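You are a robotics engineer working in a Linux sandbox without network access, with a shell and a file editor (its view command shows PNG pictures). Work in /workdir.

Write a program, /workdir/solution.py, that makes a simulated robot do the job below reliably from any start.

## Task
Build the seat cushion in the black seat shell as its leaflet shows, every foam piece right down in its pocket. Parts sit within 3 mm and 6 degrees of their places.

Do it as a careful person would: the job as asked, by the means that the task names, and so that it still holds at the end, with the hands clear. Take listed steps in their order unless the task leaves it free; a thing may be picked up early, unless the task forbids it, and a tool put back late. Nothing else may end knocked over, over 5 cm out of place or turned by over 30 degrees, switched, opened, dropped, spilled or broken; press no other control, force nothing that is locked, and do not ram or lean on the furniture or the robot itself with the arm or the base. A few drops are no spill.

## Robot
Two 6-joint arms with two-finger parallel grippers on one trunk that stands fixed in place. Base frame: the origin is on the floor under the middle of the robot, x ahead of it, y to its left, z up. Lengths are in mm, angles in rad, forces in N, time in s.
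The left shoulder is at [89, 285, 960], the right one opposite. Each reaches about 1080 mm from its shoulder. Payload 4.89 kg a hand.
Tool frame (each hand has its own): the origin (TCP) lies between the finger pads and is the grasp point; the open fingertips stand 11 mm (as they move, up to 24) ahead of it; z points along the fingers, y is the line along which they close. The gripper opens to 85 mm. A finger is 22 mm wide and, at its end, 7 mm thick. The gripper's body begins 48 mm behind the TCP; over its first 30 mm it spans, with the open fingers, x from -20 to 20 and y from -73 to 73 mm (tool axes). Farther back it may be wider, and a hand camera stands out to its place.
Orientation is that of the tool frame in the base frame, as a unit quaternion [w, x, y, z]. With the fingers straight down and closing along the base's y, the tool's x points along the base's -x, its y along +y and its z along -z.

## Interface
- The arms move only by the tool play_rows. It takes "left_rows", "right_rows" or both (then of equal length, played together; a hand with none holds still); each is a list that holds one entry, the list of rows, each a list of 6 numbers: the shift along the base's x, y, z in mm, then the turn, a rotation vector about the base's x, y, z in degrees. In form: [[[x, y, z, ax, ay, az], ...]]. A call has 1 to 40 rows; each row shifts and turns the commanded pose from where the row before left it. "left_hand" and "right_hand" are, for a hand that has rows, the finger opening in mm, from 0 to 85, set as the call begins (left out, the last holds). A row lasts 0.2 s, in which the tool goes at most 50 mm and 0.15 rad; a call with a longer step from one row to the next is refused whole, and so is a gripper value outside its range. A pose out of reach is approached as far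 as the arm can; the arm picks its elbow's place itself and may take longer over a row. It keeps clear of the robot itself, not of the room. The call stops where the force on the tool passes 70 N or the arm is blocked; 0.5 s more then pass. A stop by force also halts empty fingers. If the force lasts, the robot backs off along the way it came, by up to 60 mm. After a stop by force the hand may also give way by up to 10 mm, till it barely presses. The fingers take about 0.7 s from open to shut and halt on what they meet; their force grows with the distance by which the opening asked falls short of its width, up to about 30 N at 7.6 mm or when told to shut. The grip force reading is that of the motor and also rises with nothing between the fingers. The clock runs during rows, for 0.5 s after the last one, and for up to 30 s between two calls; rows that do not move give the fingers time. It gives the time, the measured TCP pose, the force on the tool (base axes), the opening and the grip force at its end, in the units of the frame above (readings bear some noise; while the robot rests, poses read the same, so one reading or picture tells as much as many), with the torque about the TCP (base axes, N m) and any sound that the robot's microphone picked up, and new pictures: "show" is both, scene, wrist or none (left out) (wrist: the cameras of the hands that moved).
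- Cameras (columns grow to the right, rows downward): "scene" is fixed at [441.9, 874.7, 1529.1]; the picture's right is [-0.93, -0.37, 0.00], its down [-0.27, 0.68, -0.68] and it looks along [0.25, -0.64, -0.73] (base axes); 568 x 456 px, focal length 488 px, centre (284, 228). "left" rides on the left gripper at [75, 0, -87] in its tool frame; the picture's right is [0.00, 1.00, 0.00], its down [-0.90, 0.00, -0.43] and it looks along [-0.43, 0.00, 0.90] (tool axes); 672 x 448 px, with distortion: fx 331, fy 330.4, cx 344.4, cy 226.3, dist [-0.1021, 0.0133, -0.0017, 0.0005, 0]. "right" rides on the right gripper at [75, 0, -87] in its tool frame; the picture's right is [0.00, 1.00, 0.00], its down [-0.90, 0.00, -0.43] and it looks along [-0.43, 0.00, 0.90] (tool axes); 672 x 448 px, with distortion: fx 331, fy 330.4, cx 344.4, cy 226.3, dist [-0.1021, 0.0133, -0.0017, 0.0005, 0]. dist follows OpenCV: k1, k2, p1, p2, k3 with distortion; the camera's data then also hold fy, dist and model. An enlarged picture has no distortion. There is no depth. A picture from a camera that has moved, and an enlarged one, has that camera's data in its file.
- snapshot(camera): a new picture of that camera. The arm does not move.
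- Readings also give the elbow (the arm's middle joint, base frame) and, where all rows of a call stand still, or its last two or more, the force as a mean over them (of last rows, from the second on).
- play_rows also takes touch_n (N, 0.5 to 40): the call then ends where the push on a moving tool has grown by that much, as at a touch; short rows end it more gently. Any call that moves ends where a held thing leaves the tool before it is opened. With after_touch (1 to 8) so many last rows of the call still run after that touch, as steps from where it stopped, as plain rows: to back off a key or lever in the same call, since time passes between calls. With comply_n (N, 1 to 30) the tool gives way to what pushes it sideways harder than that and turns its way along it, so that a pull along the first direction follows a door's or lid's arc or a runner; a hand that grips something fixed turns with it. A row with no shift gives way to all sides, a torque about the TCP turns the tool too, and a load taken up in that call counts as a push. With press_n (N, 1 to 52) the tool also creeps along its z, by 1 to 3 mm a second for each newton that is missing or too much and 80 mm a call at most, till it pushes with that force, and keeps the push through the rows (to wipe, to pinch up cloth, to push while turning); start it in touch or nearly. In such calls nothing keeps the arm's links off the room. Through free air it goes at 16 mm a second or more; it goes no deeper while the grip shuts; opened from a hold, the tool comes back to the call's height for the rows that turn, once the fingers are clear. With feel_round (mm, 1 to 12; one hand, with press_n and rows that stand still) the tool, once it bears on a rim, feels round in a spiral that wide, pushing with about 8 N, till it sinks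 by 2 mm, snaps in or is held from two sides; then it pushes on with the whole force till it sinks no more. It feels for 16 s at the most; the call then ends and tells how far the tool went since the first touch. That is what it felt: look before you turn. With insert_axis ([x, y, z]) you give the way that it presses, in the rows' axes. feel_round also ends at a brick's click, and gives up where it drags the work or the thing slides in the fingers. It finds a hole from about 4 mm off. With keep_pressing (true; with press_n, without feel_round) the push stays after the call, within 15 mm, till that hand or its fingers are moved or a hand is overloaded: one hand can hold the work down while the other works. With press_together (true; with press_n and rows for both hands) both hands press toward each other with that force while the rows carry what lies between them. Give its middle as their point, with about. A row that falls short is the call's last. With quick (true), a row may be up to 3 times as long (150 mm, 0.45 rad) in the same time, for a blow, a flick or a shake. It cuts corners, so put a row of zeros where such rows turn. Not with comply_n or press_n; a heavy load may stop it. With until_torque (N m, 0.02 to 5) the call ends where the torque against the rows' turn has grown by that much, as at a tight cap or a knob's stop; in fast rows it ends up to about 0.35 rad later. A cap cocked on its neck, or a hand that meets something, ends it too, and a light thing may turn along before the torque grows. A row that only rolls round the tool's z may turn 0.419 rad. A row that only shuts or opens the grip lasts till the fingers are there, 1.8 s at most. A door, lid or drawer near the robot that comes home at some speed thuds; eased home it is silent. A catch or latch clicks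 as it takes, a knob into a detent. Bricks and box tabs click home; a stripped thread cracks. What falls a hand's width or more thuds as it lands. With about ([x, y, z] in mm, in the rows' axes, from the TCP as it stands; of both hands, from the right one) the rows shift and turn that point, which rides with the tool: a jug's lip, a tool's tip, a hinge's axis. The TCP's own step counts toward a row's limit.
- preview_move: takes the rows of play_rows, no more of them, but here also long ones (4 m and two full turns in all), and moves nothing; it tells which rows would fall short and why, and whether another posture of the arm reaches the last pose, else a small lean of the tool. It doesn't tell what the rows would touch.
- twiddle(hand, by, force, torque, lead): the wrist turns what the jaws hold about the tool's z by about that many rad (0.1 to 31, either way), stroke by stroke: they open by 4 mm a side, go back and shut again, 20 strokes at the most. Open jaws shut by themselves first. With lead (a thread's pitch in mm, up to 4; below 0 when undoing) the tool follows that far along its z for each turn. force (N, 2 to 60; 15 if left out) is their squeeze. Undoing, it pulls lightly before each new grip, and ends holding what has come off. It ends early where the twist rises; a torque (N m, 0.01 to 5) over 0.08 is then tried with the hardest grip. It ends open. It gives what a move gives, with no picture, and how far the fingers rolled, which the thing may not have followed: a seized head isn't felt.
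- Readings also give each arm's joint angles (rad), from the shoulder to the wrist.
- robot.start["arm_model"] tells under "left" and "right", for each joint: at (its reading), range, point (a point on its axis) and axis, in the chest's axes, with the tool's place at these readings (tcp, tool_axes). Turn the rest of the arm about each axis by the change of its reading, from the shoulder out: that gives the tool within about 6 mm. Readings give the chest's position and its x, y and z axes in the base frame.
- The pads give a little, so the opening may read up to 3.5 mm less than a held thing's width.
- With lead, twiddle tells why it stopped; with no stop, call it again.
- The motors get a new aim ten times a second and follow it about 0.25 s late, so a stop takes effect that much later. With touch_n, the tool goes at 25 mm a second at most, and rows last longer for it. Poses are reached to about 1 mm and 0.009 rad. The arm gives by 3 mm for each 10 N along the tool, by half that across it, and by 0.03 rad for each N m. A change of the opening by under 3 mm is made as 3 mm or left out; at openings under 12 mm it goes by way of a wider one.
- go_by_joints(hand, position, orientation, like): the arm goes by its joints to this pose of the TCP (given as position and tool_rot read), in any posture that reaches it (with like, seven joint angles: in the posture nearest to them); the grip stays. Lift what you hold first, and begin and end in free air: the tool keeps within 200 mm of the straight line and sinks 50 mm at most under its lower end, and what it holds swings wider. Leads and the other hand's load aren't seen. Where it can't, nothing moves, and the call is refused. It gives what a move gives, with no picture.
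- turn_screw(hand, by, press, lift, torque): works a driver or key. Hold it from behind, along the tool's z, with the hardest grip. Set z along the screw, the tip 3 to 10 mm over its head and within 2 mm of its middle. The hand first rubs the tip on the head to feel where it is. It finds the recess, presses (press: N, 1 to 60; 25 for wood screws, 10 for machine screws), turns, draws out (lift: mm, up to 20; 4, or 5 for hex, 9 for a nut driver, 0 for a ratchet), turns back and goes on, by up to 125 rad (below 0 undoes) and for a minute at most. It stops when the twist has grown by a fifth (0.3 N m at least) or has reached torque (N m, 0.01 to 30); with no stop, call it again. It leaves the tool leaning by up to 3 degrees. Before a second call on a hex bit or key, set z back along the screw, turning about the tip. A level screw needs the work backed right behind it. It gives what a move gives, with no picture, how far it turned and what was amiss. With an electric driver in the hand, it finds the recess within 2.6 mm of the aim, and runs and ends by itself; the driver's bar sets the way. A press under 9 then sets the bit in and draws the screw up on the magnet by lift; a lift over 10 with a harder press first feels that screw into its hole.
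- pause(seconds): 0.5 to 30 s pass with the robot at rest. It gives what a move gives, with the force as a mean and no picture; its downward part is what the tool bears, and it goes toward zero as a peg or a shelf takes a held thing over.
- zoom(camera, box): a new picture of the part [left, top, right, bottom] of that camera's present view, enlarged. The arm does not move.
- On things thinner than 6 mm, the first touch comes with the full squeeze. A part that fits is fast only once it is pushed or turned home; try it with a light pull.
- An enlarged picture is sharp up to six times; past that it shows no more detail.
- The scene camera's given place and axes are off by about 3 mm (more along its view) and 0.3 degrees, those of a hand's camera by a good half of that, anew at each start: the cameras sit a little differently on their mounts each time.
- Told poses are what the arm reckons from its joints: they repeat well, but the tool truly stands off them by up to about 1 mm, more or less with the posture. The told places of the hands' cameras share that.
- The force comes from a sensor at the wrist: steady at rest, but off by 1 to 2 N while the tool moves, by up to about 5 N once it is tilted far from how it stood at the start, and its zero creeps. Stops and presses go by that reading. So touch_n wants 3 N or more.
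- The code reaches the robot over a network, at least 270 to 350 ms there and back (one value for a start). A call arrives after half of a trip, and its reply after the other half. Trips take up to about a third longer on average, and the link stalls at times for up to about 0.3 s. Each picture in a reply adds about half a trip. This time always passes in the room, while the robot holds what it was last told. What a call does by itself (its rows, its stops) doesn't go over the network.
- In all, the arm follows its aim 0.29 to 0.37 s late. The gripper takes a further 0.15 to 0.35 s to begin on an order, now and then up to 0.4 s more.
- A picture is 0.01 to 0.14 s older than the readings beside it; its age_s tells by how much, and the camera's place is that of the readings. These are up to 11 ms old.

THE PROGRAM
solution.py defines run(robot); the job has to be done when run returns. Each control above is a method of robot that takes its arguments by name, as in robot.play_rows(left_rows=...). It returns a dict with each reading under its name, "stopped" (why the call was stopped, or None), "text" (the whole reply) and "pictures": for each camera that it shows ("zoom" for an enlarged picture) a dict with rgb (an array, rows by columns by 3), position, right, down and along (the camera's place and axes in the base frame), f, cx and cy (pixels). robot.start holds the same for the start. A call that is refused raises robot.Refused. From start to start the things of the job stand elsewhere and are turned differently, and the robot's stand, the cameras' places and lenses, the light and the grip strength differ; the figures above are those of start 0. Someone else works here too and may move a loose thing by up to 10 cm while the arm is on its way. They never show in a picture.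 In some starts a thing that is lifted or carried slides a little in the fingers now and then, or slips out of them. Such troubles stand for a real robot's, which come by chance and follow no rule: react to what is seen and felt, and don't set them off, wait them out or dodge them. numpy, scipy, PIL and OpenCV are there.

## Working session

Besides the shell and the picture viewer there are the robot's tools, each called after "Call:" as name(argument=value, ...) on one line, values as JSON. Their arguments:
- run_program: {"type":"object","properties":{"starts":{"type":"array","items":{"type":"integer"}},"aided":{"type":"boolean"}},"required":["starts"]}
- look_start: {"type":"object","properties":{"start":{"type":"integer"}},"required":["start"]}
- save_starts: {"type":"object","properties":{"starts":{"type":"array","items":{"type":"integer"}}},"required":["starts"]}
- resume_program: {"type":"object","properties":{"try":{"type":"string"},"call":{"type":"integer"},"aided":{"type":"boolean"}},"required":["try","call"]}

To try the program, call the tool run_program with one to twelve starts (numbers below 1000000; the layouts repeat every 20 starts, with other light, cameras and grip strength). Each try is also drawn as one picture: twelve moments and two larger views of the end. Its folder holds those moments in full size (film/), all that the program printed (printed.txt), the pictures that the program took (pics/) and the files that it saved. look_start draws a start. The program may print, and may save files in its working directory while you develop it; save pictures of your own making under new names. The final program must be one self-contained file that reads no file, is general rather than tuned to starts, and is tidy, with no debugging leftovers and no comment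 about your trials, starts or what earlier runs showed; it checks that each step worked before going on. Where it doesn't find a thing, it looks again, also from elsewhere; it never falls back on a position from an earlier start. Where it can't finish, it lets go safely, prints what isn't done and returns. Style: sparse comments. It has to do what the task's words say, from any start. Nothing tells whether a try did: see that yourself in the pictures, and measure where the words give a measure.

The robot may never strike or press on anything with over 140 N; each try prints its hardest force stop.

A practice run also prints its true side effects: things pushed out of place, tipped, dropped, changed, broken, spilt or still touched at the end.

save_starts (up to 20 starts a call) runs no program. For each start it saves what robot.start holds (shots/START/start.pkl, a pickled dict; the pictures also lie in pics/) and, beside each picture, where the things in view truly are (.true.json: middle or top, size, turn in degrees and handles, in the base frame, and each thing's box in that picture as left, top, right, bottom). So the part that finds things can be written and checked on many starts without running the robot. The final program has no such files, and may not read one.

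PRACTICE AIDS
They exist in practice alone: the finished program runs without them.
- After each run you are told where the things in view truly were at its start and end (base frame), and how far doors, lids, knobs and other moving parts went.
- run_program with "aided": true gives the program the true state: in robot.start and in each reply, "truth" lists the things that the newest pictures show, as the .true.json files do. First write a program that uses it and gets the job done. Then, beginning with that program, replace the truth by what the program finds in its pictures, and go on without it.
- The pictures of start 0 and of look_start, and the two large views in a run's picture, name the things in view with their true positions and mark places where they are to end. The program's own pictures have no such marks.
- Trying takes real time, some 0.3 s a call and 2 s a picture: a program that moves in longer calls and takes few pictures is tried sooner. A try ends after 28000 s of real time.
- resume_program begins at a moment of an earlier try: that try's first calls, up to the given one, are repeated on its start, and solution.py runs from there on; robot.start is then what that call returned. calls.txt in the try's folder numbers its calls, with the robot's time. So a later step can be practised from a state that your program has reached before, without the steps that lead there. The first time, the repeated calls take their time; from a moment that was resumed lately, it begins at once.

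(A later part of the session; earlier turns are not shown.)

```bash
cd /workdir && cat src/a_base.py src/b_model.py src/c_view.py
```

```text
"""Builds the seat cushion: three rows of foam cells, two hip guides, the knee pommel.

Parts and shell are found by fitting their outlines in the hand cameras' pictures.
A pose is a 4 x 4 matrix in mm. A part's frame has its origin under the middle of
its foot, z up and y across the faces that the fingers take.
"""
import contextlib
import functools
import itertools
from dataclasses import dataclass

import cv2
import numpy as np
from scipy.ndimage import uniform_filter
from scipy.spatial import ConvexHull
from scipy.spatial.transform import Rotation

HANDS = ("left", "right")
UP = np.array([0.0, 0.0, 1.0])


def pose(position=(0, 0, 0), yaw=0.0, pitch=0.0, roll=0.0):
    T = np.eye(4)
    T[:3, :3] = Rotation.from_euler("ZYX", [yaw, pitch, roll], degrees=True).as_matrix()
    T[:3, 3] = position
    return T


def apply(T, points):
    return np.asarray(points, float) @ T[:3, :3].T + T[:3, 3]


def inverse(T):
    return np.linalg.inv(T)


def shifted(T, by):
    T = T.copy()
    T[:3, 3] += by
    return T


def yaw_of(T):
    """Heading of a frame, taken from its y axis so that a pitch doesn't matter."""
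    return np.degrees(np.arctan2(-T[0, 1], T[1, 1]))


def lean_of(T):
    return np.degrees(np.arccos(np.clip(T[2, 2], -1, 1)))


def wrap(angle, period=360.0):
    return (angle + period / 2) % period - period / 2


def gap(A, B):
    return np.hypot(*(A[:2, 3] - B[:2, 3]))


@dataclass(frozen=True)
class Box:
    """A box with rounded edges."""
    middle: tuple
    size: tuple
    radius: float = 0.0

    def corners(self, inset=0.0):
        signs = np.array(list(itertools.product((-1, 1), repeat=3)))
        return self.middle + signs * (np.array(self.size) / 2 - inset)

    def distance(self, points):
        q = np.abs(points - self.middle) - (np.array(self.size) / 2 - self.radius)
        return np.linalg.norm(np.maximum(q, 0), axis=-1) + np.minimum(q.max(-1), 0) - self.radius


def slab(x, y, z, radius=0.0):
    lo, hi = np.sort(np.array([x, y, z], float), axis=1).T
    return Box(tuple((lo + hi) / 2), tuple(hi - lo), radius)


@dataclass(frozen=True, eq=False)
class Body:
    name: str
    colour: str
    boxes: tuple
    grip: float = 0.0   # height of the TCP over the foot
    turns: int = 1      # how many ways round it is the same
    step: float = 1.5

    @property
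    def height(self):
        return max(b.middle[2] + b.size[2] / 2 for b in self.boxes)

    @property
    def thickness(self):
        return self.boxes[1].size[1]

    @property
    def middle(self):
        return np.array([0, 0, 0.45 * self.height])


def foam(name, colour, foot, block, height, radius, grip, turns):
    boxes = (Box((0, 0, 7), (*foot, 14), 2), Box((0, 0, height / 2), (*block, height), radius))
    return Body(name, colour, boxes, grip, turns)


YELLOW = foam("yellow cell", "yellow", (52, 52), (36, 36), 44, 7, 44, 4)
BLUE = foam("blue cell", "blue", (52, 52), (36, 36), 50, 7, 44, 4)
GREEN = foam("green cell", "green", (52, 52), (36, 36), 56, 7, 45, 4)
GUIDE = foam("hip guide", "grey", (110, 24), (104, 22), 82, 10, 75, 2)
POMMEL = foam("knee pommel", "orange", (52, 36), (46, 32), 85, 14, 74, 2)
KINDS = (YELLOW, BLUE, GREEN, GUIDE, POMMEL)

# The shell's frame: x to the right and y to the back as in the leaflet's view from above.
PITCH, FLOOR, RIM = 58.0, 6.0, 17.0
BACK, SIDE, FRONT, TAB = 108.0, 146.0, -108.0, 29.0
SHELL = Body("shell", "black", (
    slab((-150.8, 150.8), (-69.6, 112.2), (0, 6.5), 2),
    slab((-33, 33), (-111.8, -60), (0, 6.5), 2),
    slab((-SIDE - 2.1, SIDE + 2.1), (BACK - 2 * PITCH - 2.1, BACK + 2.1), (0, RIM), 1),
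    slab((-2 * PITCH - 2.1, 2 * PITCH + 2.1), (BACK - 3 * PITCH - 2.1, BACK), (0, RIM), 1),
    slab((-TAB - 2.1, TAB + 2.1), (FRONT - 2.1, -60), (0, RIM), 1)), step=4.0)

# The leaflet's steps, each a list of (part, its place in the shell's frame).
ROWS = ((BLUE, YELLOW, YELLOW, BLUE), (GREEN, YELLOW, BLUE, GREEN), (GREEN, BLUE, GREEN, GREEN))
STEPS = [[(kind, pose(((i - 1.5) * PITCH, BACK - (j + 0.5) * PITCH, FLOOR))) for i, kind in enumerate(row)]
         for j, row in enumerate(ROWS)]
STEPS.append([(GUIDE, pose((side * (SIDE + 2 * PITCH) / 2, BACK - PITCH, FLOOR), 90)) for side in (-1, 1)])
STEPS.append([(POMMEL, pose((0, (BACK - 3 * PITCH + FRONT) / 2, FLOOR)))])


@functools.lru_cache(maxsize=None)
def sunk(kind):
    """What shows of a part that stands in its pocket."""
    foot, block = kind.boxes
    boxes = (Box((0, 0, 12), (*foot.size[:2], 4), 2), block)
    return Body(kind.name, kind.colour, boxes, kind.grip, kind.turns)


def rests(kind):
    """How a part can lie: (what is up in its frame, moves left till it stands, degrees it may be let go askew)."""
    foot, block = kind.boxes
    found = [(UP, 0, 11 if kind is POMMEL else 20), (-UP, 2, 10)]
    for axis, sign in itertools.product((0, 1), (1, -1)):
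        droop = (foot.size[axis] - block.size[axis]) / 2 / (kind.height - block.radius - foot.size[2])
        up = sign * np.eye(3)[axis] - droop * UP
        found.append((up / np.linalg.norm(up), *(((1, 0), (2, 15))[axis] if kind is GUIDE else (1, 25))))
    return found


def sits(kind, home, T):
    """Whether a part at T is right down in the pocket at home."""
    off = inverse(home) @ T
    x, y, z = apply(off, kind.middle) - kind.middle
    return np.hypot(x, y) < 4 and abs(z) < 3.2 and lean_of(off) < 3.8 and abs(wrap(yaw_of(off), 360 / kind.turns)) < 5


def ribs():
    runs = []
    for i, j in itertools.product(range(-2, 3), range(3)):
        runs.append(((i * PITCH, BACK - j * PITCH), (i * PITCH, BACK - (j + 1) * PITCH)))
    for i, j in itertools.product(range(-2, 2), range(1, 3)):
        runs.append(((i * PITCH, BACK - j * PITCH), ((i + 1) * PITCH, BACK - j * PITCH)))
    points, along = [], []
    for a, b in np.array(runs):
        for share in np.linspace(0.14, 0.86, 8):
            points.append([*(a + share * (b - a)), RIM - 1.3])
            along.append([*(b - a) / PITCH, 0])
    return np.array(points), np.array(along)


RIB_POINTS, RIB_ALONG = ribs()

# The leaflet's stand: the sheet leans back along its own z.
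LEAFLET = Body("leaflet", "white", (slab((0, 2), (-211, 211), (0, 300)),), step=9.0)
LEAFLET_LEAN = 30.5
LEAFLET_STAND = (slab((0, 170), (-211, 211), (0, 300)),)

# A hue is log(red / green), log(blue / green). Each colour has a hue relative to the wood's,
# a tolerance and a range of lightness relative to the wood's.
WOOD = (0.23, -0.35)
COLOURS = {"wood": ((0, 0), 0.19, -1, 9), "black": ((-0.19, 0.31), 0.2, -1, 0.78),
           "grey": ((-0.19, 0.31), 0.18, 0.45, 1.75), "white": ((-0.19, 0.29), 0.17, 1.0, 9),
           "yellow": ((-0.03, -0.68), 0.27, 0.17, 9), "blue": ((-0.62, 0.72), 0.27, 0.14, 9),
           "green": ((-0.79, -0.24), 0.33, 0.14, 9), "orange": ((0.47, -0.6), 0.26, 0.14, 9)}
EDGE_NOISE = 1.0


class View:
    """A picture with its camera, its colours taken relative to the bench's wood."""

    def __init__(self, picture, wood=None):
        self.rgb = cv2.GaussianBlur(picture["rgb"].astype(np.float32), (0, 0), 0.7)
        self.height, self.width = self.rgb.shape[:2]
        self.eye = np.array(picture["position"], float)
        self.axes = np.array([picture[k] for k in ("right", "down", "along")], float)
        self.focal = np.array([picture["f"], picture.get("fy", picture["f"])])
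        self.centre = np.array([picture["cx"], picture["cy"]]) - 0.5
        self.dist = np.array(picture.get("dist", np.zeros(5)), float)
        self.open = np.ones(self.rgb.shape[:2], np.uint8)
        self.masks = {}
        soft = cv2.GaussianBlur(self.rgb, (0, 0), 0.7) + 3
        chroma = np.log(soft[..., ::2] / soft[..., 1:2])
        self.wood = self.wood_colour(soft, chroma, wood)
        self.chroma = chroma - np.log(self.wood[::2] / self.wood[1])
        self.light = soft[..., 1] / self.wood[1]

    @staticmethod
    def wood_colour(soft, chroma, hint):
        soft, chroma = soft[::3, ::3].reshape(-1, 3), chroma[::3, ::3].reshape(-1, 2)
        middle = np.array(WOOD if hint is None else np.log(hint[::2] / hint[1]))
        for radius in (0.17, 0.12, 0.09) if hint is None else (0.09,):
            near = (np.linalg.norm(chroma - middle, axis=1) < radius) & (soft[:, 1] > 45)
            if near.sum() < 200:
                return np.exp([middle[0], 0, middle[1]]) * 100
            middle = np.median(chroma[near], axis=0)
        return np.exp([middle[0], 0, middle[1]]) * np.median(soft[near, 1])

    def flat(self, points):
        local = (np.asarray(points, float) - self.eye) @ self.axes.T
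        return local[..., :2] / np.maximum(local[..., 2:], 1e-3)

    def project(self, points):
        xy = self.flat(points)
        k1, k2, p1, p2, k3 = self.dist
        x, y = xy[..., 0], xy[..., 1]
        r2 = np.minimum(x * x + y * y, 2.5)
        g = 1 + r2 * (k1 + r2 * (k2 + r2 * k3))
        skew = np.stack([2 * p1 * x * y + p2 * (r2 + 2 * x * x), 2 * p2 * x * y + p1 * (r2 + 2 * y * y)], -1)
        bent = xy * g[..., None] + np.clip(skew, -0.05, 0.05)
        return np.clip(bent * self.focal + self.centre, -5000, 5000)

    def ground(self, pixel, z):
        xy = (np.array(pixel, float) - self.centre) / self.focal
        x, y = cv2.undistortPoints(xy.reshape(1, 1, 2), np.eye(3), self.dist)[0, 0]
        ray = np.array([x, y, 1.0]) @ self.axes
        return self.eye + ray * (z - self.eye[2]) / min(ray[2], -0.02)

    def scale(self, point):
        """Pixels to the mm at that point."""
        return self.focal[0] / max((point - self.eye) @ self.axes[2], 20.0)

    @staticmethod
    def sample(image, pixels):
        pixels = np.asarray(pixels, np.float32)
        if pixels.ndim == 2:
            return View.sample(image, pixels[None])[0]
        return cv2.remap(image, pixels[..., 0], pixels[..., 1], cv2.INTER_LINEAR)

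    def mask(self, colour):
        """How much each pixel looks like that colour, from 0 to 1."""
        if colour not in self.masks:
            hue, tolerance, darkest, lightest = COLOURS[colour]
            hue = np.array(hue, np.float32)
            vivid = np.clip(self.chroma @ hue / (hue @ hue + 1e-9), 0.85, 1.5) if hue @ hue > 0.3 else 1.0
            off = np.hypot(self.chroma[..., 0] - vivid * hue[0], self.chroma[..., 1] - vivid * hue[1])
            m = np.clip(0.5 + (tolerance - off) / 0.12, 0, 1)
            if colour == "black":
                m = np.maximum(m, self.light < 0.17)
            m = m * np.clip(0.5 + np.minimum(self.light - darkest, lightest - self.light) / 0.14, 0, 1)
            self.masks[colour] = m.astype(np.float32)
        return self.masks[colour]

    def paint(self, shapes, grow=0):
        """The pixels covered by these (boxes, pose) pairs."""
        image = np.zeros((self.height, self.width), np.uint8)
        for boxes, T in shapes:
            for box in boxes:
                rim = apply(T, box_outline(self, box, T))
                if ((rim - self.eye) @ self.axes[2]).min() > 5:
                    cv2.fillPoly(image, [np.round(self.project(subdivide(rim, 10.0)[0]) * 8).astype(np.int32)], 1, shift=3)
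        return cv2.dilate(image, np.ones((2 * grow + 1,) * 2, np.uint8)) if grow else image

    def hide(self, shapes, grow=3):
        self.open = self.open & (1 - self.paint(shapes, grow))

    def visible(self, pixels, allowed=None):
        allowed = self.open if allowed is None else allowed
        u, v = np.round(pixels).astype(int).T
        inside = (u > 2) & (v > 2) & (u < self.width - 3) & (v < self.height - 3)
        return inside & (allowed[v.clip(0, self.height - 1), u.clip(0, self.width - 1)] > 0)


def box_outline(view, box, T):
    """The polygon, in the body's frame, along which the box's outline is seen."""
    points = box.corners(box.radius)
    if box.radius:
        ray = apply(inverse(T), view.eye) - points
        far = np.linalg.norm(ray, axis=1, keepdims=True)
        ray /= far
        u = np.cross(ray, [0.36, 0.48, 0.8])
        u /= np.linalg.norm(u, axis=1, keepdims=True)
        angles = np.linspace(0, 2 * np.pi, 28 if box.radius > 3 else 8, endpoint=False)[:, None, None]
        lift = np.minimum(box.radius / far, 0.9)
        ring = np.sqrt(1 - lift ** 2) * (np.cos(angles) * u + np.sin(angles) * np.cross(ray, u)) + lift * ray
        points = (points + box.radius * ring).reshape(-1, 3)
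    flat = np.clip(view.flat(apply(T, points)), -50, 50).astype(np.float32)
    return points[cv2.convexHull(flat, returnPoints=False)[:, 0]]


def subdivide(polygon, step):
    """Evenly spaced points (and the corners, for coarse steps) on a polygon, with its direction there."""
    closed = np.vstack([polygon, polygon[:1]])
    sides = np.diff(closed, axis=0)
    lengths = np.linalg.norm(sides, axis=1) + 1e-9
    ends = np.concatenate([[0], np.cumsum(lengths)])
    at = np.arange(step / 2, ends[-1], step)
    if step >= 10:
        at = np.sort(np.concatenate([at, ends[:-1]]))
    k = np.clip(np.searchsorted(ends, at, "right") - 1, 0, len(sides) - 1)
    along = sides[k] / lengths[k, None]
    return closed[k] + along * (at - ends[k])[:, None], along


def outline(view, boxes, T, step):
    """Points of the body's outline in its own frame, their pixels and the outward normals there."""
    rims = [box_outline(view, box, T) for box in boxes]
    flats = [view.flat(apply(T, rim)) for rim in rims]
    points, along = [], []
    for i, rim in enumerate(rims):
        p, a = subdivide(rim, step)
        xy = view.flat(apply(T, p))
        keep = np.ones(len(p), bool)
        for other in flats[:i] + flats[i + 1:]:
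            side = np.roll(other, -1, 0) - other
            side /= np.linalg.norm(side, axis=1, keepdims=True) + 1e-12
            rel = xy[:, None] - other
            keep &= (side[:, 0] * rel[..., 1] - side[:, 1] * rel[..., 0]).min(1) < -0.15 / view.focal[0]
        points.append(p[keep])
        along.append(a[keep])
    return with_normals(view, T, np.vstack(points), np.vstack(along))


def with_normals(view, T, points, along):
    pixels = view.project(apply(T, points))
    tangent = view.project(apply(T, points + 0.5 * along)) - pixels
    tangent /= np.linalg.norm(tangent, axis=1, keepdims=True) + 1e-9
    return points, pixels, np.stack([tangent[:, 1], -tangent[:, 0]], 1)


def peak(score, offsets):
    """Where each row is highest, to a fraction of a step, and how high."""
    rows = np.arange(len(score))
    k = score[:, 1:-1].argmax(1) + 1
    a, b, c = score[rows, k - 1], score[rows, k], score[rows, k + 1]
    fraction = np.clip(0.5 * (c - a) / np.maximum(2 * b - a - c, 1e-6), -0.5, 0.5)
    return offsets[k] + fraction * (offsets[1] - offsets[0]), k


def outline_edges(view, body, T, reach, allowed):
    """For outline points: (point, found pixel, normal, weight), searched within reach mm."""
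    scale = view.scale(T[:3, 3])
    points, pixels, normals = outline(view, body.boxes, T, float(np.clip(3.5 / scale, body.step, 9.0)))
    seen = view.visible(pixels, allowed)
    points, pixels, normals = points[seen], pixels[seen], normals[seen]
    if not len(points):
        return points, pixels, normals, np.zeros(0)
    span = max(reach * scale, 2.0)
    offsets = np.arange(-np.ceil(span) - 4, np.ceil(span) + 4.1, 0.5)
    probes = pixels[:, None] + offsets[:, None] * normals[:, None]
    rgb, inside = view.sample(view.rgb, probes), view.sample(view.mask(body.colour), probes)
    outside = view.sample(view.mask("wood"), probes) if body in (SHELL, LEAFLET) else 1 - inside
    inner = (inside[:, 1:-15] + inside[:, 4:-12]) / 2
    outer = (outside[:, 15:-1] + outside[:, 12:-4]) / 2
    if body.colour == "grey":
        light = view.sample(view.light, probes)
        outer = np.maximum(outer, np.clip((light[:, 3:-13] / (light[:, 13:-3] + 0.01) - 1.15) / 0.3, 0, 1))
    slope = np.linalg.norm(rgb[:, 9:-7] - rgb[:, 7:-9], axis=2)
    offsets, step = offsets[8:-8], inner * outer
    gate = np.minimum(1, 2 * cv2.dilate(step, np.ones((1, 3))))
    at, k = peak(slope * gate * np.exp(-0.3 * (offsets / span) ** 2), offsets)
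    found = pixels + at[:, None] * normals
    rows = np.arange(len(k))
    weight = (step[rows, k] > 0.3) * np.clip(slope[rows, k] / 5 - 0.3, 0, 1) * view.visible(found, allowed)
    return points, found, normals, weight


def rib_lines(view, T, reach, allowed):
    """The same for the middles of the shell's ribs, which are lighter than their flanks."""
    seen = np.all([view.visible(view.project(apply(T, RIB_POINTS + d * np.cross(RIB_ALONG, UP))), allowed)
                   for d in (-4, 0, 4)], axis=0)
    points, along = RIB_POINTS[seen], RIB_ALONG[seen]
    if len(points) < 4:
        return points[:0], np.zeros((0, 2)), np.zeros((0, 2)), np.zeros(0)
    across = np.cross(along, UP)
    offsets = np.arange(-np.ceil(reach) - 3, np.ceil(reach) + 3.1, 0.25)
    strip = points[:, None] + offsets[:, None] * across[:, None]
    level = np.log(view.rgb.mean(2) + 8)
    profile = np.mean([view.sample(level, view.project(apply(T, strip + d * along[:, None])))
                       for d in np.linspace(-2.5, 2.5, 7)], axis=0)
    rise = profile[:, 7:-17] - profile[:, 1:-23]
    fall = profile[:, 17:-7] - profile[:, 23:-1]
    score = np.sqrt(np.maximum(rise, 0) * np.maximum(fall, 0))
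    at, k = peak(score, offsets[12:-12])
    middles = points + at[:, None] * across
    dark = np.ones(len(points), bool)
    for d in (-3, 0, 3):
        pixels = view.project(apply(T, middles + d * across))
        dark &= (view.sample(view.mask("black"), pixels) > 0.5) & view.visible(pixels, allowed)
    normals = with_normals(view, T, points, along)[2]
    weight = dark * np.clip(score[np.arange(len(k)), k] / 0.08 - 0.3, 0, 1) * 0.6
    return points, view.project(apply(T, middles)), normals, weight


@dataclass
class Fit:
    T: np.ndarray
    share: float        # of the outline in view that lies on edges
    count: int
    spread: np.ndarray  # standard errors along and about the body's axes


def rider_edges(view, riders, T, reach, allowed):
    """Edges of the parts that stand in the shell, in the shell's frame, and the pixels that they leave open."""
    groups = []
    for kind, place in sorted(riders, key=lambda r: np.hypot(*(apply(T, r[1][:3, 3]) - view.eye)[:2])):
        if reach <= 3:
            points, found, normals, weight = outline_edges(view, sunk(kind), T @ place, reach, allowed)
            groups.append((view, apply(place, points), found, normals, 0.25 * weight))
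        allowed = allowed & (1 - view.paint([(sunk(kind).boxes, T @ place)], 1))
    return groups, allowed


def fit(views, body, guess, sigma, reaches=(8, 5, 3, 2, 1.5), hidden=(), squash=1.0, home=None, riders=()):
    """Moves the body from the guess till its outline lies on the pictures' edges.

    sigma says how far it may stray from home (the guess, if not given) along and about its axes.
    """
    sigma = np.array(sigma, float) * np.repeat([1, np.pi / 180], 3)
    free = np.flatnonzero(sigma)
    home = guess if home is None else home
    pivot = np.array([0, 0, body.grip])
    S = np.diag([1, squash, 1, 1])

    def place(x):
        D = np.eye(4)
        D[:3, :3] = cv2.Rodrigues(x[3:])[0]
        D[:3, 3] = x[:3] + pivot - D[:3, :3] @ pivot
        return home @ D

    start = inverse(home) @ guess
    x = np.concatenate([apply(start, pivot) - pivot, Rotation.from_matrix(start[:3, :3]).as_rotvec()])
    allowed = [v.open & (1 - v.paint(hidden, 2)) if len(hidden) else v.open for v in views]
    spread = np.full(6, np.inf)
    for reach in reaches:
        T = place(x) @ S
        groups = []
        for view, free_pixels in zip(views, allowed):
            more, free_pixels = rider_edges(view, riders, T, reach, free_pixels)
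            groups += more + [(view, *outline_edges(view, body, T, reach, free_pixels))]
            if body is SHELL and reach <= 3 and view.scale(T[:3, 3]) > 0.9:
                groups.append((view, *rib_lines(view, T, reach, free_pixels)))
        weight = np.concatenate([g[4] for g in groups])
        if weight.sum() < 6:
            return Fit(place(x), 0.0, 0, spread)
        pixel = np.concatenate([np.full(len(g[4]), g[0].scale(T[:3, 3])) for g in groups])

        def errors(x):
            T = place(x) @ S
            return np.concatenate([((v.project(apply(T, p)) - q) * n).sum(1) for v, p, q, n, _ in groups])

        e = errors(x)
        nudges = np.diag(np.repeat([0.05, 0.001], 3))[free]
        J = np.stack([(errors(x + d) - e) / d.sum() for d in nudges], 1)
        soft = np.maximum(0.7, 0.3 * reach * pixel)
        move = np.zeros(len(free))
        for _ in range(4):
            w = weight / (1 + ((e + J @ move) / soft) ** 2) ** 2 / EDGE_NOISE ** 2
            H = J.T @ (J * w[:, None]) + np.diag(sigma[free] ** -2)
            move = -np.linalg.solve(H, J.T @ (w * e) + x[free] / sigma[free] ** 2)
        x[free] += move
        spread = np.zeros(6)
        spread[free] = np.sqrt(np.diag(np.linalg.inv(H)))
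    good = (weight > 0.1) & (np.abs(e + J @ move) < np.maximum(1.0, (1.2 if body is SHELL else 0.6) * pixel))
    return Fit(place(x), float(good.mean()), int(good.sum()), spread * np.repeat([1, 180 / np.pi], 3))
```

```bash
cd /workdir && cat src/d_find.py src/e_arm.py src/f_bench.py
```

```text
def plan_map(views, evidence, z, cell):
    """The views' evidence laid out on the level plane at z, over the room ahead of the robot."""
    xs, ys = np.arange(150, 1250, cell), np.arange(-650, 950, cell)
    grid = np.stack([*np.meshgrid(xs, ys), np.full((len(ys), len(xs)), z)], -1)
    total, count = np.zeros((2, len(ys), len(xs)), np.float32)
    for view, image in zip(views, evidence):
        pixels = view.project(grid)
        total += view.sample(image * view.open, pixels)
        count += view.sample(view.open.astype(np.float32), pixels)
    return total / np.sqrt(np.maximum(count, 1)), xs, ys


def find_shell(views, levels):
    """The shell's rough pose from its dark patch on the bench, and how well that matches."""
    cell, half = 6.0, 35
    evidence = [v.mask("black") - v.mask("wood") for v in views]
    span = np.arange(-half, half + 1) * cell
    patch = np.stack([*np.meshgrid(span, span), np.full((len(span),) * 2, 3.0)], -1)
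    templates = {}
    for yaw in range(0, 360, 5):
        off = np.min([box.distance(apply(pose(yaw=-yaw), patch)) for box in SHELL.boxes[:2]], axis=0)
        inside, ring = (off < 0) * np.where(off > -25, 1, 0.3), (off > 0) & (off < 25)
        templates[yaw] = (inside / inside.sum() - ring / ring.sum()).astype(np.float32) / 2
    best = (-1, None)
    for z in levels:
        plan, xs, ys = plan_map(views, evidence, z + 10, cell)
        for yaw, template in templates.items():
            _, score, _, (u, v) = cv2.minMaxLoc(cv2.matchTemplate(plan, template, cv2.TM_CCORR))
            if score > best[0]:
                best = (score, pose((xs[u + half], ys[v + half], z), yaw))
    return best[1], best[0]


def find_leaflet(views, shell):
    """The pose of the leaflet's sheet, which stands behind the shell, or None."""
    edge = [(y, 0) for y in np.linspace(-195, 195, 14)]
    inner = [(y, 9) for y, _ in edge] + [(s * 203, h) for s in (-1, 1) for h in np.linspace(15, 280, 9)]
    outer = [(y, -12) for y, _ in edge] + [(s * 222, h) for s in (-1, 1) for h in np.linspace(15, 280, 9)]
    inner, outer = (np.array([(0, y, h) for y, h in p]) for p in (inner, outer))
    whites = [cv2.blur(v.mask("white"), (3, 3)) * v.open for v in views]
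    best = (0.0, shifted(pose(shell[:3, 3]), [280, 0, 0]))
    for span, cell, turns in ((np.array([220, 300]), 10, range(-20, 21, 4)), (np.array([15, 15]), 3, range(-3, 4))):
        around = best[1]
        xs, ys = (np.arange(-s, s + 1, cell) for s in span)
        spots = np.stack(np.meshgrid(xs, ys, 0), -1).reshape(-1, 3) + around[:3, 3]
        for turn in turns:
            T = pose(yaw=yaw_of(around) + turn, pitch=LEAFLET_LEAN)
            score = 0
            for view, white in zip(views, whites):
                a, b = (view.project(spots[:, None] + apply(T, p)) for p in (inner, outer))
                seen = view.sample(view.open, b)
                score = score + (seen * view.sample(white, a) * (1 - view.sample(white, b))).mean(1)
            if score.max() > best[0]:
                best = (score.max(), shifted(T, spots[score.argmax()]))
    return best[1] if best[0] > 0.7 else None


def cover(view, body, T):
    """Of the body's patch in the picture: the share in view, and of that the shares of its colour and of wood."""
    points, pixels, normals = outline(view, body.boxes, T, 7.0)
    middle = view.project(apply(T, body.middle))
    pixels = np.vstack([middle + k * (pixels - middle) for k in (0.2, 0.45, 0.65, 0.82)])
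    seen = view.visible(pixels)
    if not seen.any():
        return 0.0, 0.0, 0.0
    return (seen.mean(), *(float(view.sample(view.mask(c), pixels[seen]).mean()) for c in (body.colour, "wood")))


def match(view, evidence, body, seed, attitudes, radius):
    """Tries the body in each attitude round a pixel; gives (contrast along the outline, pose), best first."""
    found = []
    for A in attitudes:
        middle = apply(A, body.middle)
        T = shifted(A, view.ground(seed, middle[2]) - middle)
        scale = view.scale(T[:3, 3])
        _, pixels, normals = outline(view, body.boxes, T, 8.0)
        span = np.linspace(-radius, radius, 2 * int(radius / 3) + 1) * scale
        shifts = np.stack(np.meshgrid(span, span), -1).reshape(-1, 1, 2)
        step = max(3.5 * scale, 2.0) * normals
        score = (view.sample(evidence, shifts + pixels - step) - view.sample(evidence, shifts + pixels + step)).mean(1)
        k = score.argmax()
        found.append((score[k], shifted(A, view.ground(seed + shifts[k, 0], middle[2]) - middle)))
    return sorted(found, key=lambda f: -f[0])


def patches(view, body, left, level, near, within):
    """Middles of the thickest patches in the picture left, each of which the caller may rub out."""
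    for _ in range(14):
        depth = cv2.distanceTransform(np.pad((left > 0.5).astype(np.uint8), 1), cv2.DIST_L2, 3)[1:-1, 1:-1]
        tops = np.argwhere((depth == cv2.dilate(depth, np.ones((7, 7)))) & (depth >= 3))
        for v, u in tops[np.argsort(-depth[tuple(tops.T)])][:300]:
            spot = view.ground((u, v), level + body.height / 2)
            if np.hypot(*(spot - near)[:2]) < within and 6 < depth[v, u] / view.scale(spot) < 50:
                yield np.array([u, v], float)
                cv2.circle(left, (int(u), int(v)), int(depth[v, u] * 1.3 + 2), 0, -1)
                break
        else:
            return


def on_wood(view, body, T):
    """Whether the bench shows round the part's foot."""
    x, y = np.array(body.boxes[0].size[:2]) / 2 + 10
    ring, _ = subdivide(np.array([[x, y, 0], [-x, y, 0], [-x, -y, 0], [x, -y, 0]]), 8.0)
    pixels = view.project(apply(T, ring))
    pixels = pixels[view.visible(pixels, view.open & (1 - view.paint([(body.boxes, T)], 2)))]
    return len(pixels) > 3 and view.sample(view.mask("wood"), pixels).mean() > 0.25


def find_standing(view, body, level, near, within, known=()):
    """Poses of the parts of this kind that stand upright on the bench in this picture."""
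    evidence = view.mask(body.colour) * view.open
    left = evidence * (1 - view.paint(known, 4))
    yaws = np.arange(0, 360 / body.turns, 12 if body is GUIDE else 15)
    attitudes = [pose((0, 0, level), yaw) for yaw in yaws]
    found = []
    for seed in patches(view, body, left, level, near, within):
        score, T = match(view, evidence, body, seed, attitudes, 48 if body is GUIDE else 21)[0]
        if score < 0.4:
            continue
        result = fit([view], body, T, (20, 20, 1.5, 0, 0, 20), reaches=(10, 7, 5, 3, 2))
        seen, filled, _ = cover(view, body, result.T)
        if result.share > 0.66 and seen > 0.7 and filled > 0.85 and on_wood(view, body, result.T) \
                and all(gap(result.T, F) > 22 for F in found):
            found.append(result.T)
            left *= 1 - view.paint([(body.boxes, result.T)], 3)
    return found


def alike(body, shapes):
    return [shape for shape in shapes if shape[0] is body.boxes]


def unexplained(view, body, known, shell):
    """1 where the body's colour shows that no known part accounts for, -1 where none does, 0 where it can't be told."""
    colour = view.mask(body.colour)
    value = colour - (1 - colour) * (1 - 0.8 * view.paint(known, 1))
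    if body.colour == "grey":
        # A guide's shaded sides are as dark as the shell.
        shaded = np.maximum(colour, view.mask("black")) * np.clip((0.68 - view.light) / 0.12, 0, 1)
        value += shaded * (np.where(view.paint([(SHELL.boxes, shell)], 6), -0.1, 0.6) - value)
    return (value * view.open * (1 - view.paint(alike(body, known), 4))).astype(np.float32)


def likely_spots(views, evidence, middle, span):
    """Places round middle where the views agree that something is, the likeliest first."""
    xs = np.arange(-span, span + 1, 8.0)
    grid = np.stack(np.meshgrid(xs, xs, np.arange(4, 125, 8.0)), -1) + middle
    votes = [view.sample(image, view.project(grid.reshape(len(xs), -1, 3))) for view, image in zip(views, evidence)]
    votes = sum(np.minimum(vote, 3 * vote) for vote in votes).clip(0).reshape(grid.shape[:3])
    score = uniform_filter(votes, 3)
    for _ in range(60):
        if score.max() < 0.7:
            return
        near = np.linalg.norm(grid - grid.reshape(-1, 3)[score.argmax()], axis=-1) < 75
        yield np.average(grid[near], 0, votes[near] ** 3)
        score[near] = 0


def rays_round(view, image, spot, radius):
    """Rays from the camera through a disc round the spot, each with the picture's value."""
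    span = np.arange(-radius, radius, 5.0)
    disc = np.stack(np.meshgrid(span, span), -1).reshape(-1, 2)
    plane = np.linalg.svd([spot - view.eye])[2][1:]
    points = spot + disc[np.hypot(*disc.T) < radius] @ plane
    weight = view.sample(cv2.GaussianBlur(image, (0, 0), 1.5 * view.scale(spot)), view.project(points))
    telling = np.abs(weight) > 0.05
    return view.eye, (points - view.eye)[telling].astype(np.float32), weight[telling]


def overlap(rays, body, turns, middles):
    """For each pose of the body, the sum of the values of the rays that meet it."""
    total = np.zeros(len(turns))
    for eye, ways, weight in rays:
        origin = np.einsum("nji,nj->ni", turns, eye - middles) + body.middle
        slowness = 1 / (turns.transpose(2, 0, 1).astype(np.float32) @ ways.T + 1e-6)
        meets = False
        for box in body.boxes:
            a, b = ((corner - origin).T[..., None].astype(np.float32) * slowness
                    for corner in box.corners(0.12 * box.radius)[[0, -1]])
            meets = meets | (np.minimum(a, b).max(0) < np.maximum(a, b).min(0))
        total += meets @ weight
    return total


def find_lying(views, evidence, body, spot, hidden):
    """The pose of a part that lies anyhow at about that spot, or None."""
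    radius = np.linalg.norm([*body.boxes[0].size[:2], body.height]) / 2 + 20
    rays = [rays_round(view, image, spot, radius) for view, image in zip(views, evidence)]
    random = np.random.default_rng(0)
    turns = Rotation.from_quat(random.normal(size=(3000, 4))).as_matrix()
    middles = random.normal(spot, radius / 12 * np.array([1, 1, 2]), (3000, 3))
    best = np.argsort(-overlap(rays, body, turns, middles))[:24]
    turns, middles = turns[best], middles[best]
    for size in np.geomspace(1, 0.12, 16):
        steps = random.normal(0, size, (24, 16, 6))
        steps[:, 0] = 0
        turns = Rotation.from_rotvec(0.25 * steps[..., :3].reshape(-1, 3)).as_matrix() @ turns.repeat(16, 0)
        middles = 5 * steps[..., 3:].reshape(-1, 3) + middles.repeat(16, 0)
        score = overlap(rays, body, turns, middles)
        best = score.reshape(24, 16).argmax(1) + 16 * np.arange(24)
        turns, middles, score = turns[best], middles[best], score[best]
    centre = body.height / 2 * UP
    flips = [np.eye(4)] + [pose(centre, roll=180) @ pose(-centre)] * (body.turns == 2)
    results = []
    for k, flip in itertools.product(np.argsort(-score)[:5], flips):
        T = pose(middles[k] - turns[k] @ body.middle)
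        T[:3, :3] = turns[k]
        results.append(fit(views, body, T @ flip, (4, 4, 4, 6, 6, 6), reaches=(7, 5, 3, 2, 1.5), hidden=hidden))
    result = max(results, key=lambda r: r.share * r.count * (1 + 0.05 * r.T[2, 2]))
    explained = score.max() / (sum(weight.clip(0).sum() for _, _, weight in rays) + 1)
    log("   lying", body.colour, spot, vec(result.T), "lean", lean_of(result.T), result.share, result.count, explained)  #dev
    return result.T if result.share > 0.55 and result.count > 50 and explained > 0.5 else None


# Heights over the tallest part of the TCP and of a carried part on the way, and over a grip for a look.
TRAVEL, CARRY, HOVER = 40.0, 16.0, 90.0
# How much wider than a part the fingers open to take it and to let it go.
OPENING, RELEASE = 18, 8
TILTS = range(-60, 41, 10)


def tool(position, yaw=0.0, tilt=0.0):
    """A hand's aim: its camera lies behind the heading yaw, and tilt swings the fingers ahead."""
    return np.array([*position, yaw, tilt], float)


def frame(aim):
    return pose(aim[:3], aim[3], 180 - aim[4])


def raised(aim, by):
    return aim + [0, 0, by, 0, 0]


def at_height(aim, z):
    return raised(aim, z - aim[2])


def placed(aim, spot, yaw):
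    """An aim that is given round the origin, turned by yaw and taken to the spot."""
    return tool(apply(pose(spot, yaw), aim[:3]), wrap(aim[3] + yaw), aim[4])


def aim_of(T):
    """The aim nearest to a tool frame whose fingers close along a level line."""
    yaw = yaw_of(T)
    z = pose(yaw=-yaw)[:3, :3] @ T[:3, 2]
    return tool(T[:3, 3], yaw, np.degrees(np.arctan2(z[0], -z[2])))


def fingertip(width):
    return 23.5 - 57 * (0.996 - np.sqrt(1 - ((width / 2 - 5) / 57) ** 2))


def gripper(width):
    """The hand as boxes in the tool frame."""
    tip, inner = fingertip(width), width / 2
    boxes = [slab((-20, 20), (-71, 71), (-48, -105)), slab((-55, 45), (-45, 45), (-87, -150)),
             slab((40, 98), (-15, 15), (-87, -125))]
    for s in (-1, 1):
        boxes += [slab((-11, 11), (s * inner, s * (inner + 7)), (tip, tip - 39)),
                  slab((-8, 8), (s * inner, s * (inner + 14)), (tip - 6, tip - 42)),
                  slab((-15, 15), (s * (inner - 1), s * (inner + 22)), (tip - 40, -50)),
                  slab((-15, 15), (s * inner, s * (inner + 34)), (tip - 46, -50))]
    return tuple(boxes)


def wrist_joints(hand, aim):
    """Middles of the arm's last joints, or None unless it gets there with its elbow bent and its wrist in range."""
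    side = 1 if hand == "left" else -1
    shoulder, z = np.array([60, side * 420, 960]), frame(aim)[:3, 2]
    wrist = aim[:3] - 242 * z - shoulder
    far = np.hypot(*wrist[:2])
    if far < 200:
        return None
    heading = np.arctan2(wrist[1], wrist[0]) + side * np.arcsin(134 / far)
    ahead = np.array([np.cos(heading), np.sin(heading), 0])
    axis = np.cross(UP, ahead)
    link = np.cross(z, axis)
    if np.linalg.norm(link) < 0.5:
        return None
    joint = wrist - 100 * link / np.linalg.norm(link)
    if not 150 < np.hypot(joint @ ahead, joint[2]) < 803 or abs(aim[3] - np.degrees(heading)) > 160:
        return None
    return shoulder + np.array([aim[:3] - 160 * z - shoulder, wrist, joint, joint + side * 134 * axis])


def reaches(hand, aim):
    return wrist_joints(hand, aim) is not None


class Hand:
    def __init__(self, robot, name):
        self.robot, self.name = robot, name
        self.read(robot.start)
        self.goal = self.T.copy()
        self.aim = aim_of(self.T)
        self.wood = None
        self.mount_error, self.sightings = 0.0, 0

    def read(self, reply):
        w, x, y, z = reply[self.name + "_tool_rot"]
        self.T = np.eye(4)
        self.T[:3, :3] = Rotation.from_quat([x, y, z, w]).as_matrix()
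        self.T[:3, 3] = reply[self.name + "_position"]
        self.width = reply[self.name + "_width"]
        self.force = np.array(reply[self.name + "_wrist_force"])
        self.reply = reply

    def play(self, rows, width, **options):
        if width is not None:
            options[self.name + "_hand"] = float(np.clip(width, 0, 85))
        reply = self.robot.play_rows(**{self.name + "_rows": [rows]}, **options)
        self.read(reply)
        return reply["stopped"]

    def go(self, *aims, width=None, step=45.0, touch=None, still=0, look=False):
        """Straight from aim to aim. Returns why it stopped short, or None."""
        rows, stations = [], []
        aim, goal = self.aim, self.goal
        for end in aims:
            way = end - aim
            count = int(np.ceil(max(np.linalg.norm(way[:3]) / step, np.hypot(*way[3:]) / 7.5, 1)))
            for k in range(1, count + 1):
                stations.append(aim + way * k / count)
                T = frame(stations[-1])
                turn = Rotation.from_matrix(T[:3, :3] @ goal[:3, :3].T).as_rotvec(degrees=True)
                rows.append([*(T[:3, 3] - goal[:3, 3]).tolist(), *turn.tolist()])
                goal = T
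            aim = end
        for _ in range(still or (2 if look else 0 if rows else 1)):
            rows.append([0.0] * 6)
            stations.append(aim)
        options = {"touch_n": touch} if touch else {}
        for first in range(0, len(rows), 40):
            if look and first + 40 >= len(rows):
                options["show"] = "wrist"
            stopped = self.play(rows[first:first + 40], width, **options)
            self.aim = stations[:first + 40][-1]
            self.goal = frame(self.aim)
            if stopped or np.linalg.norm(self.T[:3, 3] - self.aim[:3]) > 6:
                self.resync(stations[first:first + 40])
                return stopped or "fell short"
        return None

    def resync(self, stations):
        """After a stop, the commanded pose is where the tool got to."""
        self.goal = self.T.copy()
        self.aim = aim_of(self.T)
        near = min(stations, key=lambda s: np.linalg.norm(s[:3] - self.aim[:3]))
        self.aim[3] = near[3] + wrap(self.aim[3] - near[3])

    def toward(self, aim):
        """What to command so that the tool, which stands a little off its command, comes to aim."""
        off = aim_of(self.T) - self.aim
        off[3] = wrap(off[3])
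        return aim - off

    def picture(self):
        pictures = self.reply.get("pictures") or {}
        if self.name not in pictures or self.reply["stopped"]:
            pictures = self.robot.snapshot(camera=self.name)["pictures"]
        self.reply = dict(self.reply, pictures=None)
        return pictures[self.name]

    def view(self):
        view = View(self.picture(), self.wood)
        view.eye += self.mount_error * self.T[:3, 2]
        view.hide([(gripper(self.width), self.T)])
        return view

    def saw_too_high(self, by):
        """Learns how far along the tool the camera sits off its told place."""
        self.sightings += 1
        self.mount_error += by / min(self.sightings, 5)


@dataclass(eq=False)
class Part:
    kind: Body
    T: np.ndarray
    seen_from: float = 0.0        # how far off the camera was
    stray: bool = False           # it doesn't stand free on the bench
    only_eye: np.ndarray = None   # while it may be something else that looks so from there

    @property
    def sure(self):
        return self.only_eye is None


@functools.lru_cache(maxsize=None)
def skin(boxes):
    """Points all over these boxes."""
    points = []
    for box in boxes:
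        axes = [np.linspace(m - s / 2, m + s / 2, int(s // 8) + 2) for m, s in zip(box.middle, box.size)]
        grid = np.stack(np.meshgrid(*axes), -1).reshape(-1, 3)
        points.append(grid[np.abs(box.distance(grid)) < 3])
    return np.vstack(points)


def clearance(points, shapes, least=30.0):
    """How near the points come to these (boxes, pose) pairs, if nearer than least."""
    for boxes, T in shapes:
        span = max(np.linalg.norm(box.corners(), axis=1).max() for box in boxes)
        near = points[np.linalg.norm(points - T[:3, 3], axis=1) < span + least]
        if len(near):
            local = apply(inverse(T), near)
            least = min(least, *(box.distance(local).min() for box in boxes))
    return least


class Bench:
    """What is known of the things on the bench."""

    def __init__(self, shell, leaflet):
        self.shell, self.leaflet, self.level = shell, leaflet, shell[2, 3]
        self.loose, self.seated, self.failed = [], [], []
        self.hull = ConvexHull(apply(shell, SHELL.boxes[0].corners())[:, :2])
        xs, ys = np.arange(-400, 401, 10.0), np.arange(-600, 601, 10.0)
        self.grid = np.stack(np.meshgrid(xs, ys, 0.0), -1)[:, :, 0] + shell[:3, 3]
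        self.bare = np.zeros(self.grid.shape[:2], np.uint8)

    def set_shell(self, T):
        self.shell = pose((*T[:2, 3], self.level), yaw_of(T))

    def beyond(self, points):
        """How far the points lie outside the area that is known to be bench, since things stand round it."""
        return (np.asarray(points)[..., :2] @ self.hull.equations[:, :2].T + self.hull.equations[:, 2]).max(-1)

    def filled(self, place):
        return any(p is place for _, p in self.seated)

    def built(self):
        return [(kind.boxes, self.shell @ place) for kind, place in self.seated]

    def lying_about(self, but=None):
        return [(p.kind.boxes, p.T) for p in self.loose if p is not but]

    def parts(self, but=None):
        return self.built() + self.lying_about(but)

    def stand(self):
        return [] if self.leaflet is None else [(LEAFLET_STAND, self.leaflet)]

    def obstacles(self, but=None):
        return self.parts(but) + self.stand() + [(SHELL.boxes, self.shell)]

    def top(self):
        tops = [apply(T, box.corners())[:, 2].max() for boxes, T in self.lying_about() for box in boxes]
        return max([self.level + FLOOR + POMMEL.height, *tops])

    def missing(self):
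        have = [kind for kind, _ in self.seated] + [p.kind for p in self.loose if p.sure]
        return [k for k in KINDS if have.count(k) < sum(kind is k for step in STEPS for kind, _ in step)]

    def notice(self, view):
        """Brings the loose parts and the map of bare wood up to date."""
        found = []
        known = self.built() + [(p.kind.boxes, p.T) for p in self.loose if p.stray]
        for kind in KINDS:
            for T in find_standing(view, kind, self.level, self.shell[:3, 3], 650, known):
                if self.stands_free(kind, T):
                    found.append(self.enter(kind, T, view.eye))
        for part in list(self.loose):
            if part not in found:
                seen, filled, wood = cover(view, part.kind, part.T)
                if seen > 0.5 and filled < 0.5 and wood > 0.35:
                    self.loose.remove(part)
        pixels = view.project(self.grid.reshape(-1, 3))
        clear = view.visible(pixels, view.open & (1 - view.paint(self.parts(), 3)))
        clear &= np.linalg.norm(self.grid.reshape(-1, 3) - view.eye, axis=1) < 600
        self.bare.flat[clear] = view.sample(view.mask("wood"), pixels[clear]) > 0.5

    def stands_free(self, kind, T):
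        foot = apply(T, skin(kind.boxes[:1]))
        return lean_of(T) < 5 and abs(T[2, 3] - self.level) < 9 and clearance(foot, [(SHELL.boxes, self.shell)]) > -2 \
            and clearance(apply(T, [[0, 0, 8]]), self.stand() + [(SHELL.boxes, self.shell)]) > 8

    def enter(self, kind, T, eye=None):
        """Notes a standing part that was seen from that eye, or from several sides."""
        T = pose((*T[:2, 3], self.level), yaw_of(T))
        far = 250 if eye is None else np.linalg.norm(T[:3, 3] - eye)
        near = [p for p in self.loose if gap(p.T, T) < (24 if GUIDE in (kind, p.kind) else 36) and not p.stray]
        part = next((p for p in near if p.kind is kind), None) or Part(kind, T, np.inf, only_eye=eye)
        if part.sure or eye is None or kind.turns == 4 or self.beyond(T[:3, 3]) < 30 \
                or (gap(part.T, T) < 12 and np.linalg.norm(eye - part.only_eye) > 60):
            part.only_eye = None
        if far < max(1.2 * part.seen_from, 300):
            part.T, part.seen_from = T, far
        self.loose = [p for p in self.loose if p not in near] + [part]
        if part.sure:
            self.hull = ConvexHull(np.vstack([self.hull.points[self.hull.vertices], part.T[:2, 3]]))
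        return part

    def lift(self, part):
        self.loose.remove(part)
        if not part.stray:
            self.mark(part.T[:3, 3], 45, True)

    def mark(self, spot, radius, bare):
        self.bare[np.linalg.norm((self.grid - spot)[..., :2], axis=2) < radius] = bare

    def may_hold_a_part(self, spot):
        return self.beyond(spot) < 200 and clearance(spot[None], self.stand()) > 8

    def free_spots(self, kind):
        """Bare places, surely on the bench, with room for such a part; the roomiest first."""
        beyond = self.beyond(self.grid)
        room = np.minimum(cv2.distanceTransform(self.bare, cv2.DIST_L2, 3) * 10, 65 - beyond) * (beyond < 0)
        for _, T in self.parts():
            room = np.minimum(room, np.linalg.norm((self.grid - apply(T, [0, 0, 25]))[..., :2], axis=2) - 37)
        spots = []
        for k in np.argsort(-room.ravel())[:int((room > np.hypot(*kind.boxes[0].size[:2]) / 2 + 6).sum())]:
            spot = self.grid.reshape(-1, 3)[k]
            if all(np.linalg.norm(spot - s) > 35 for s in spots):
                spots.append(spot)
        return spots
```

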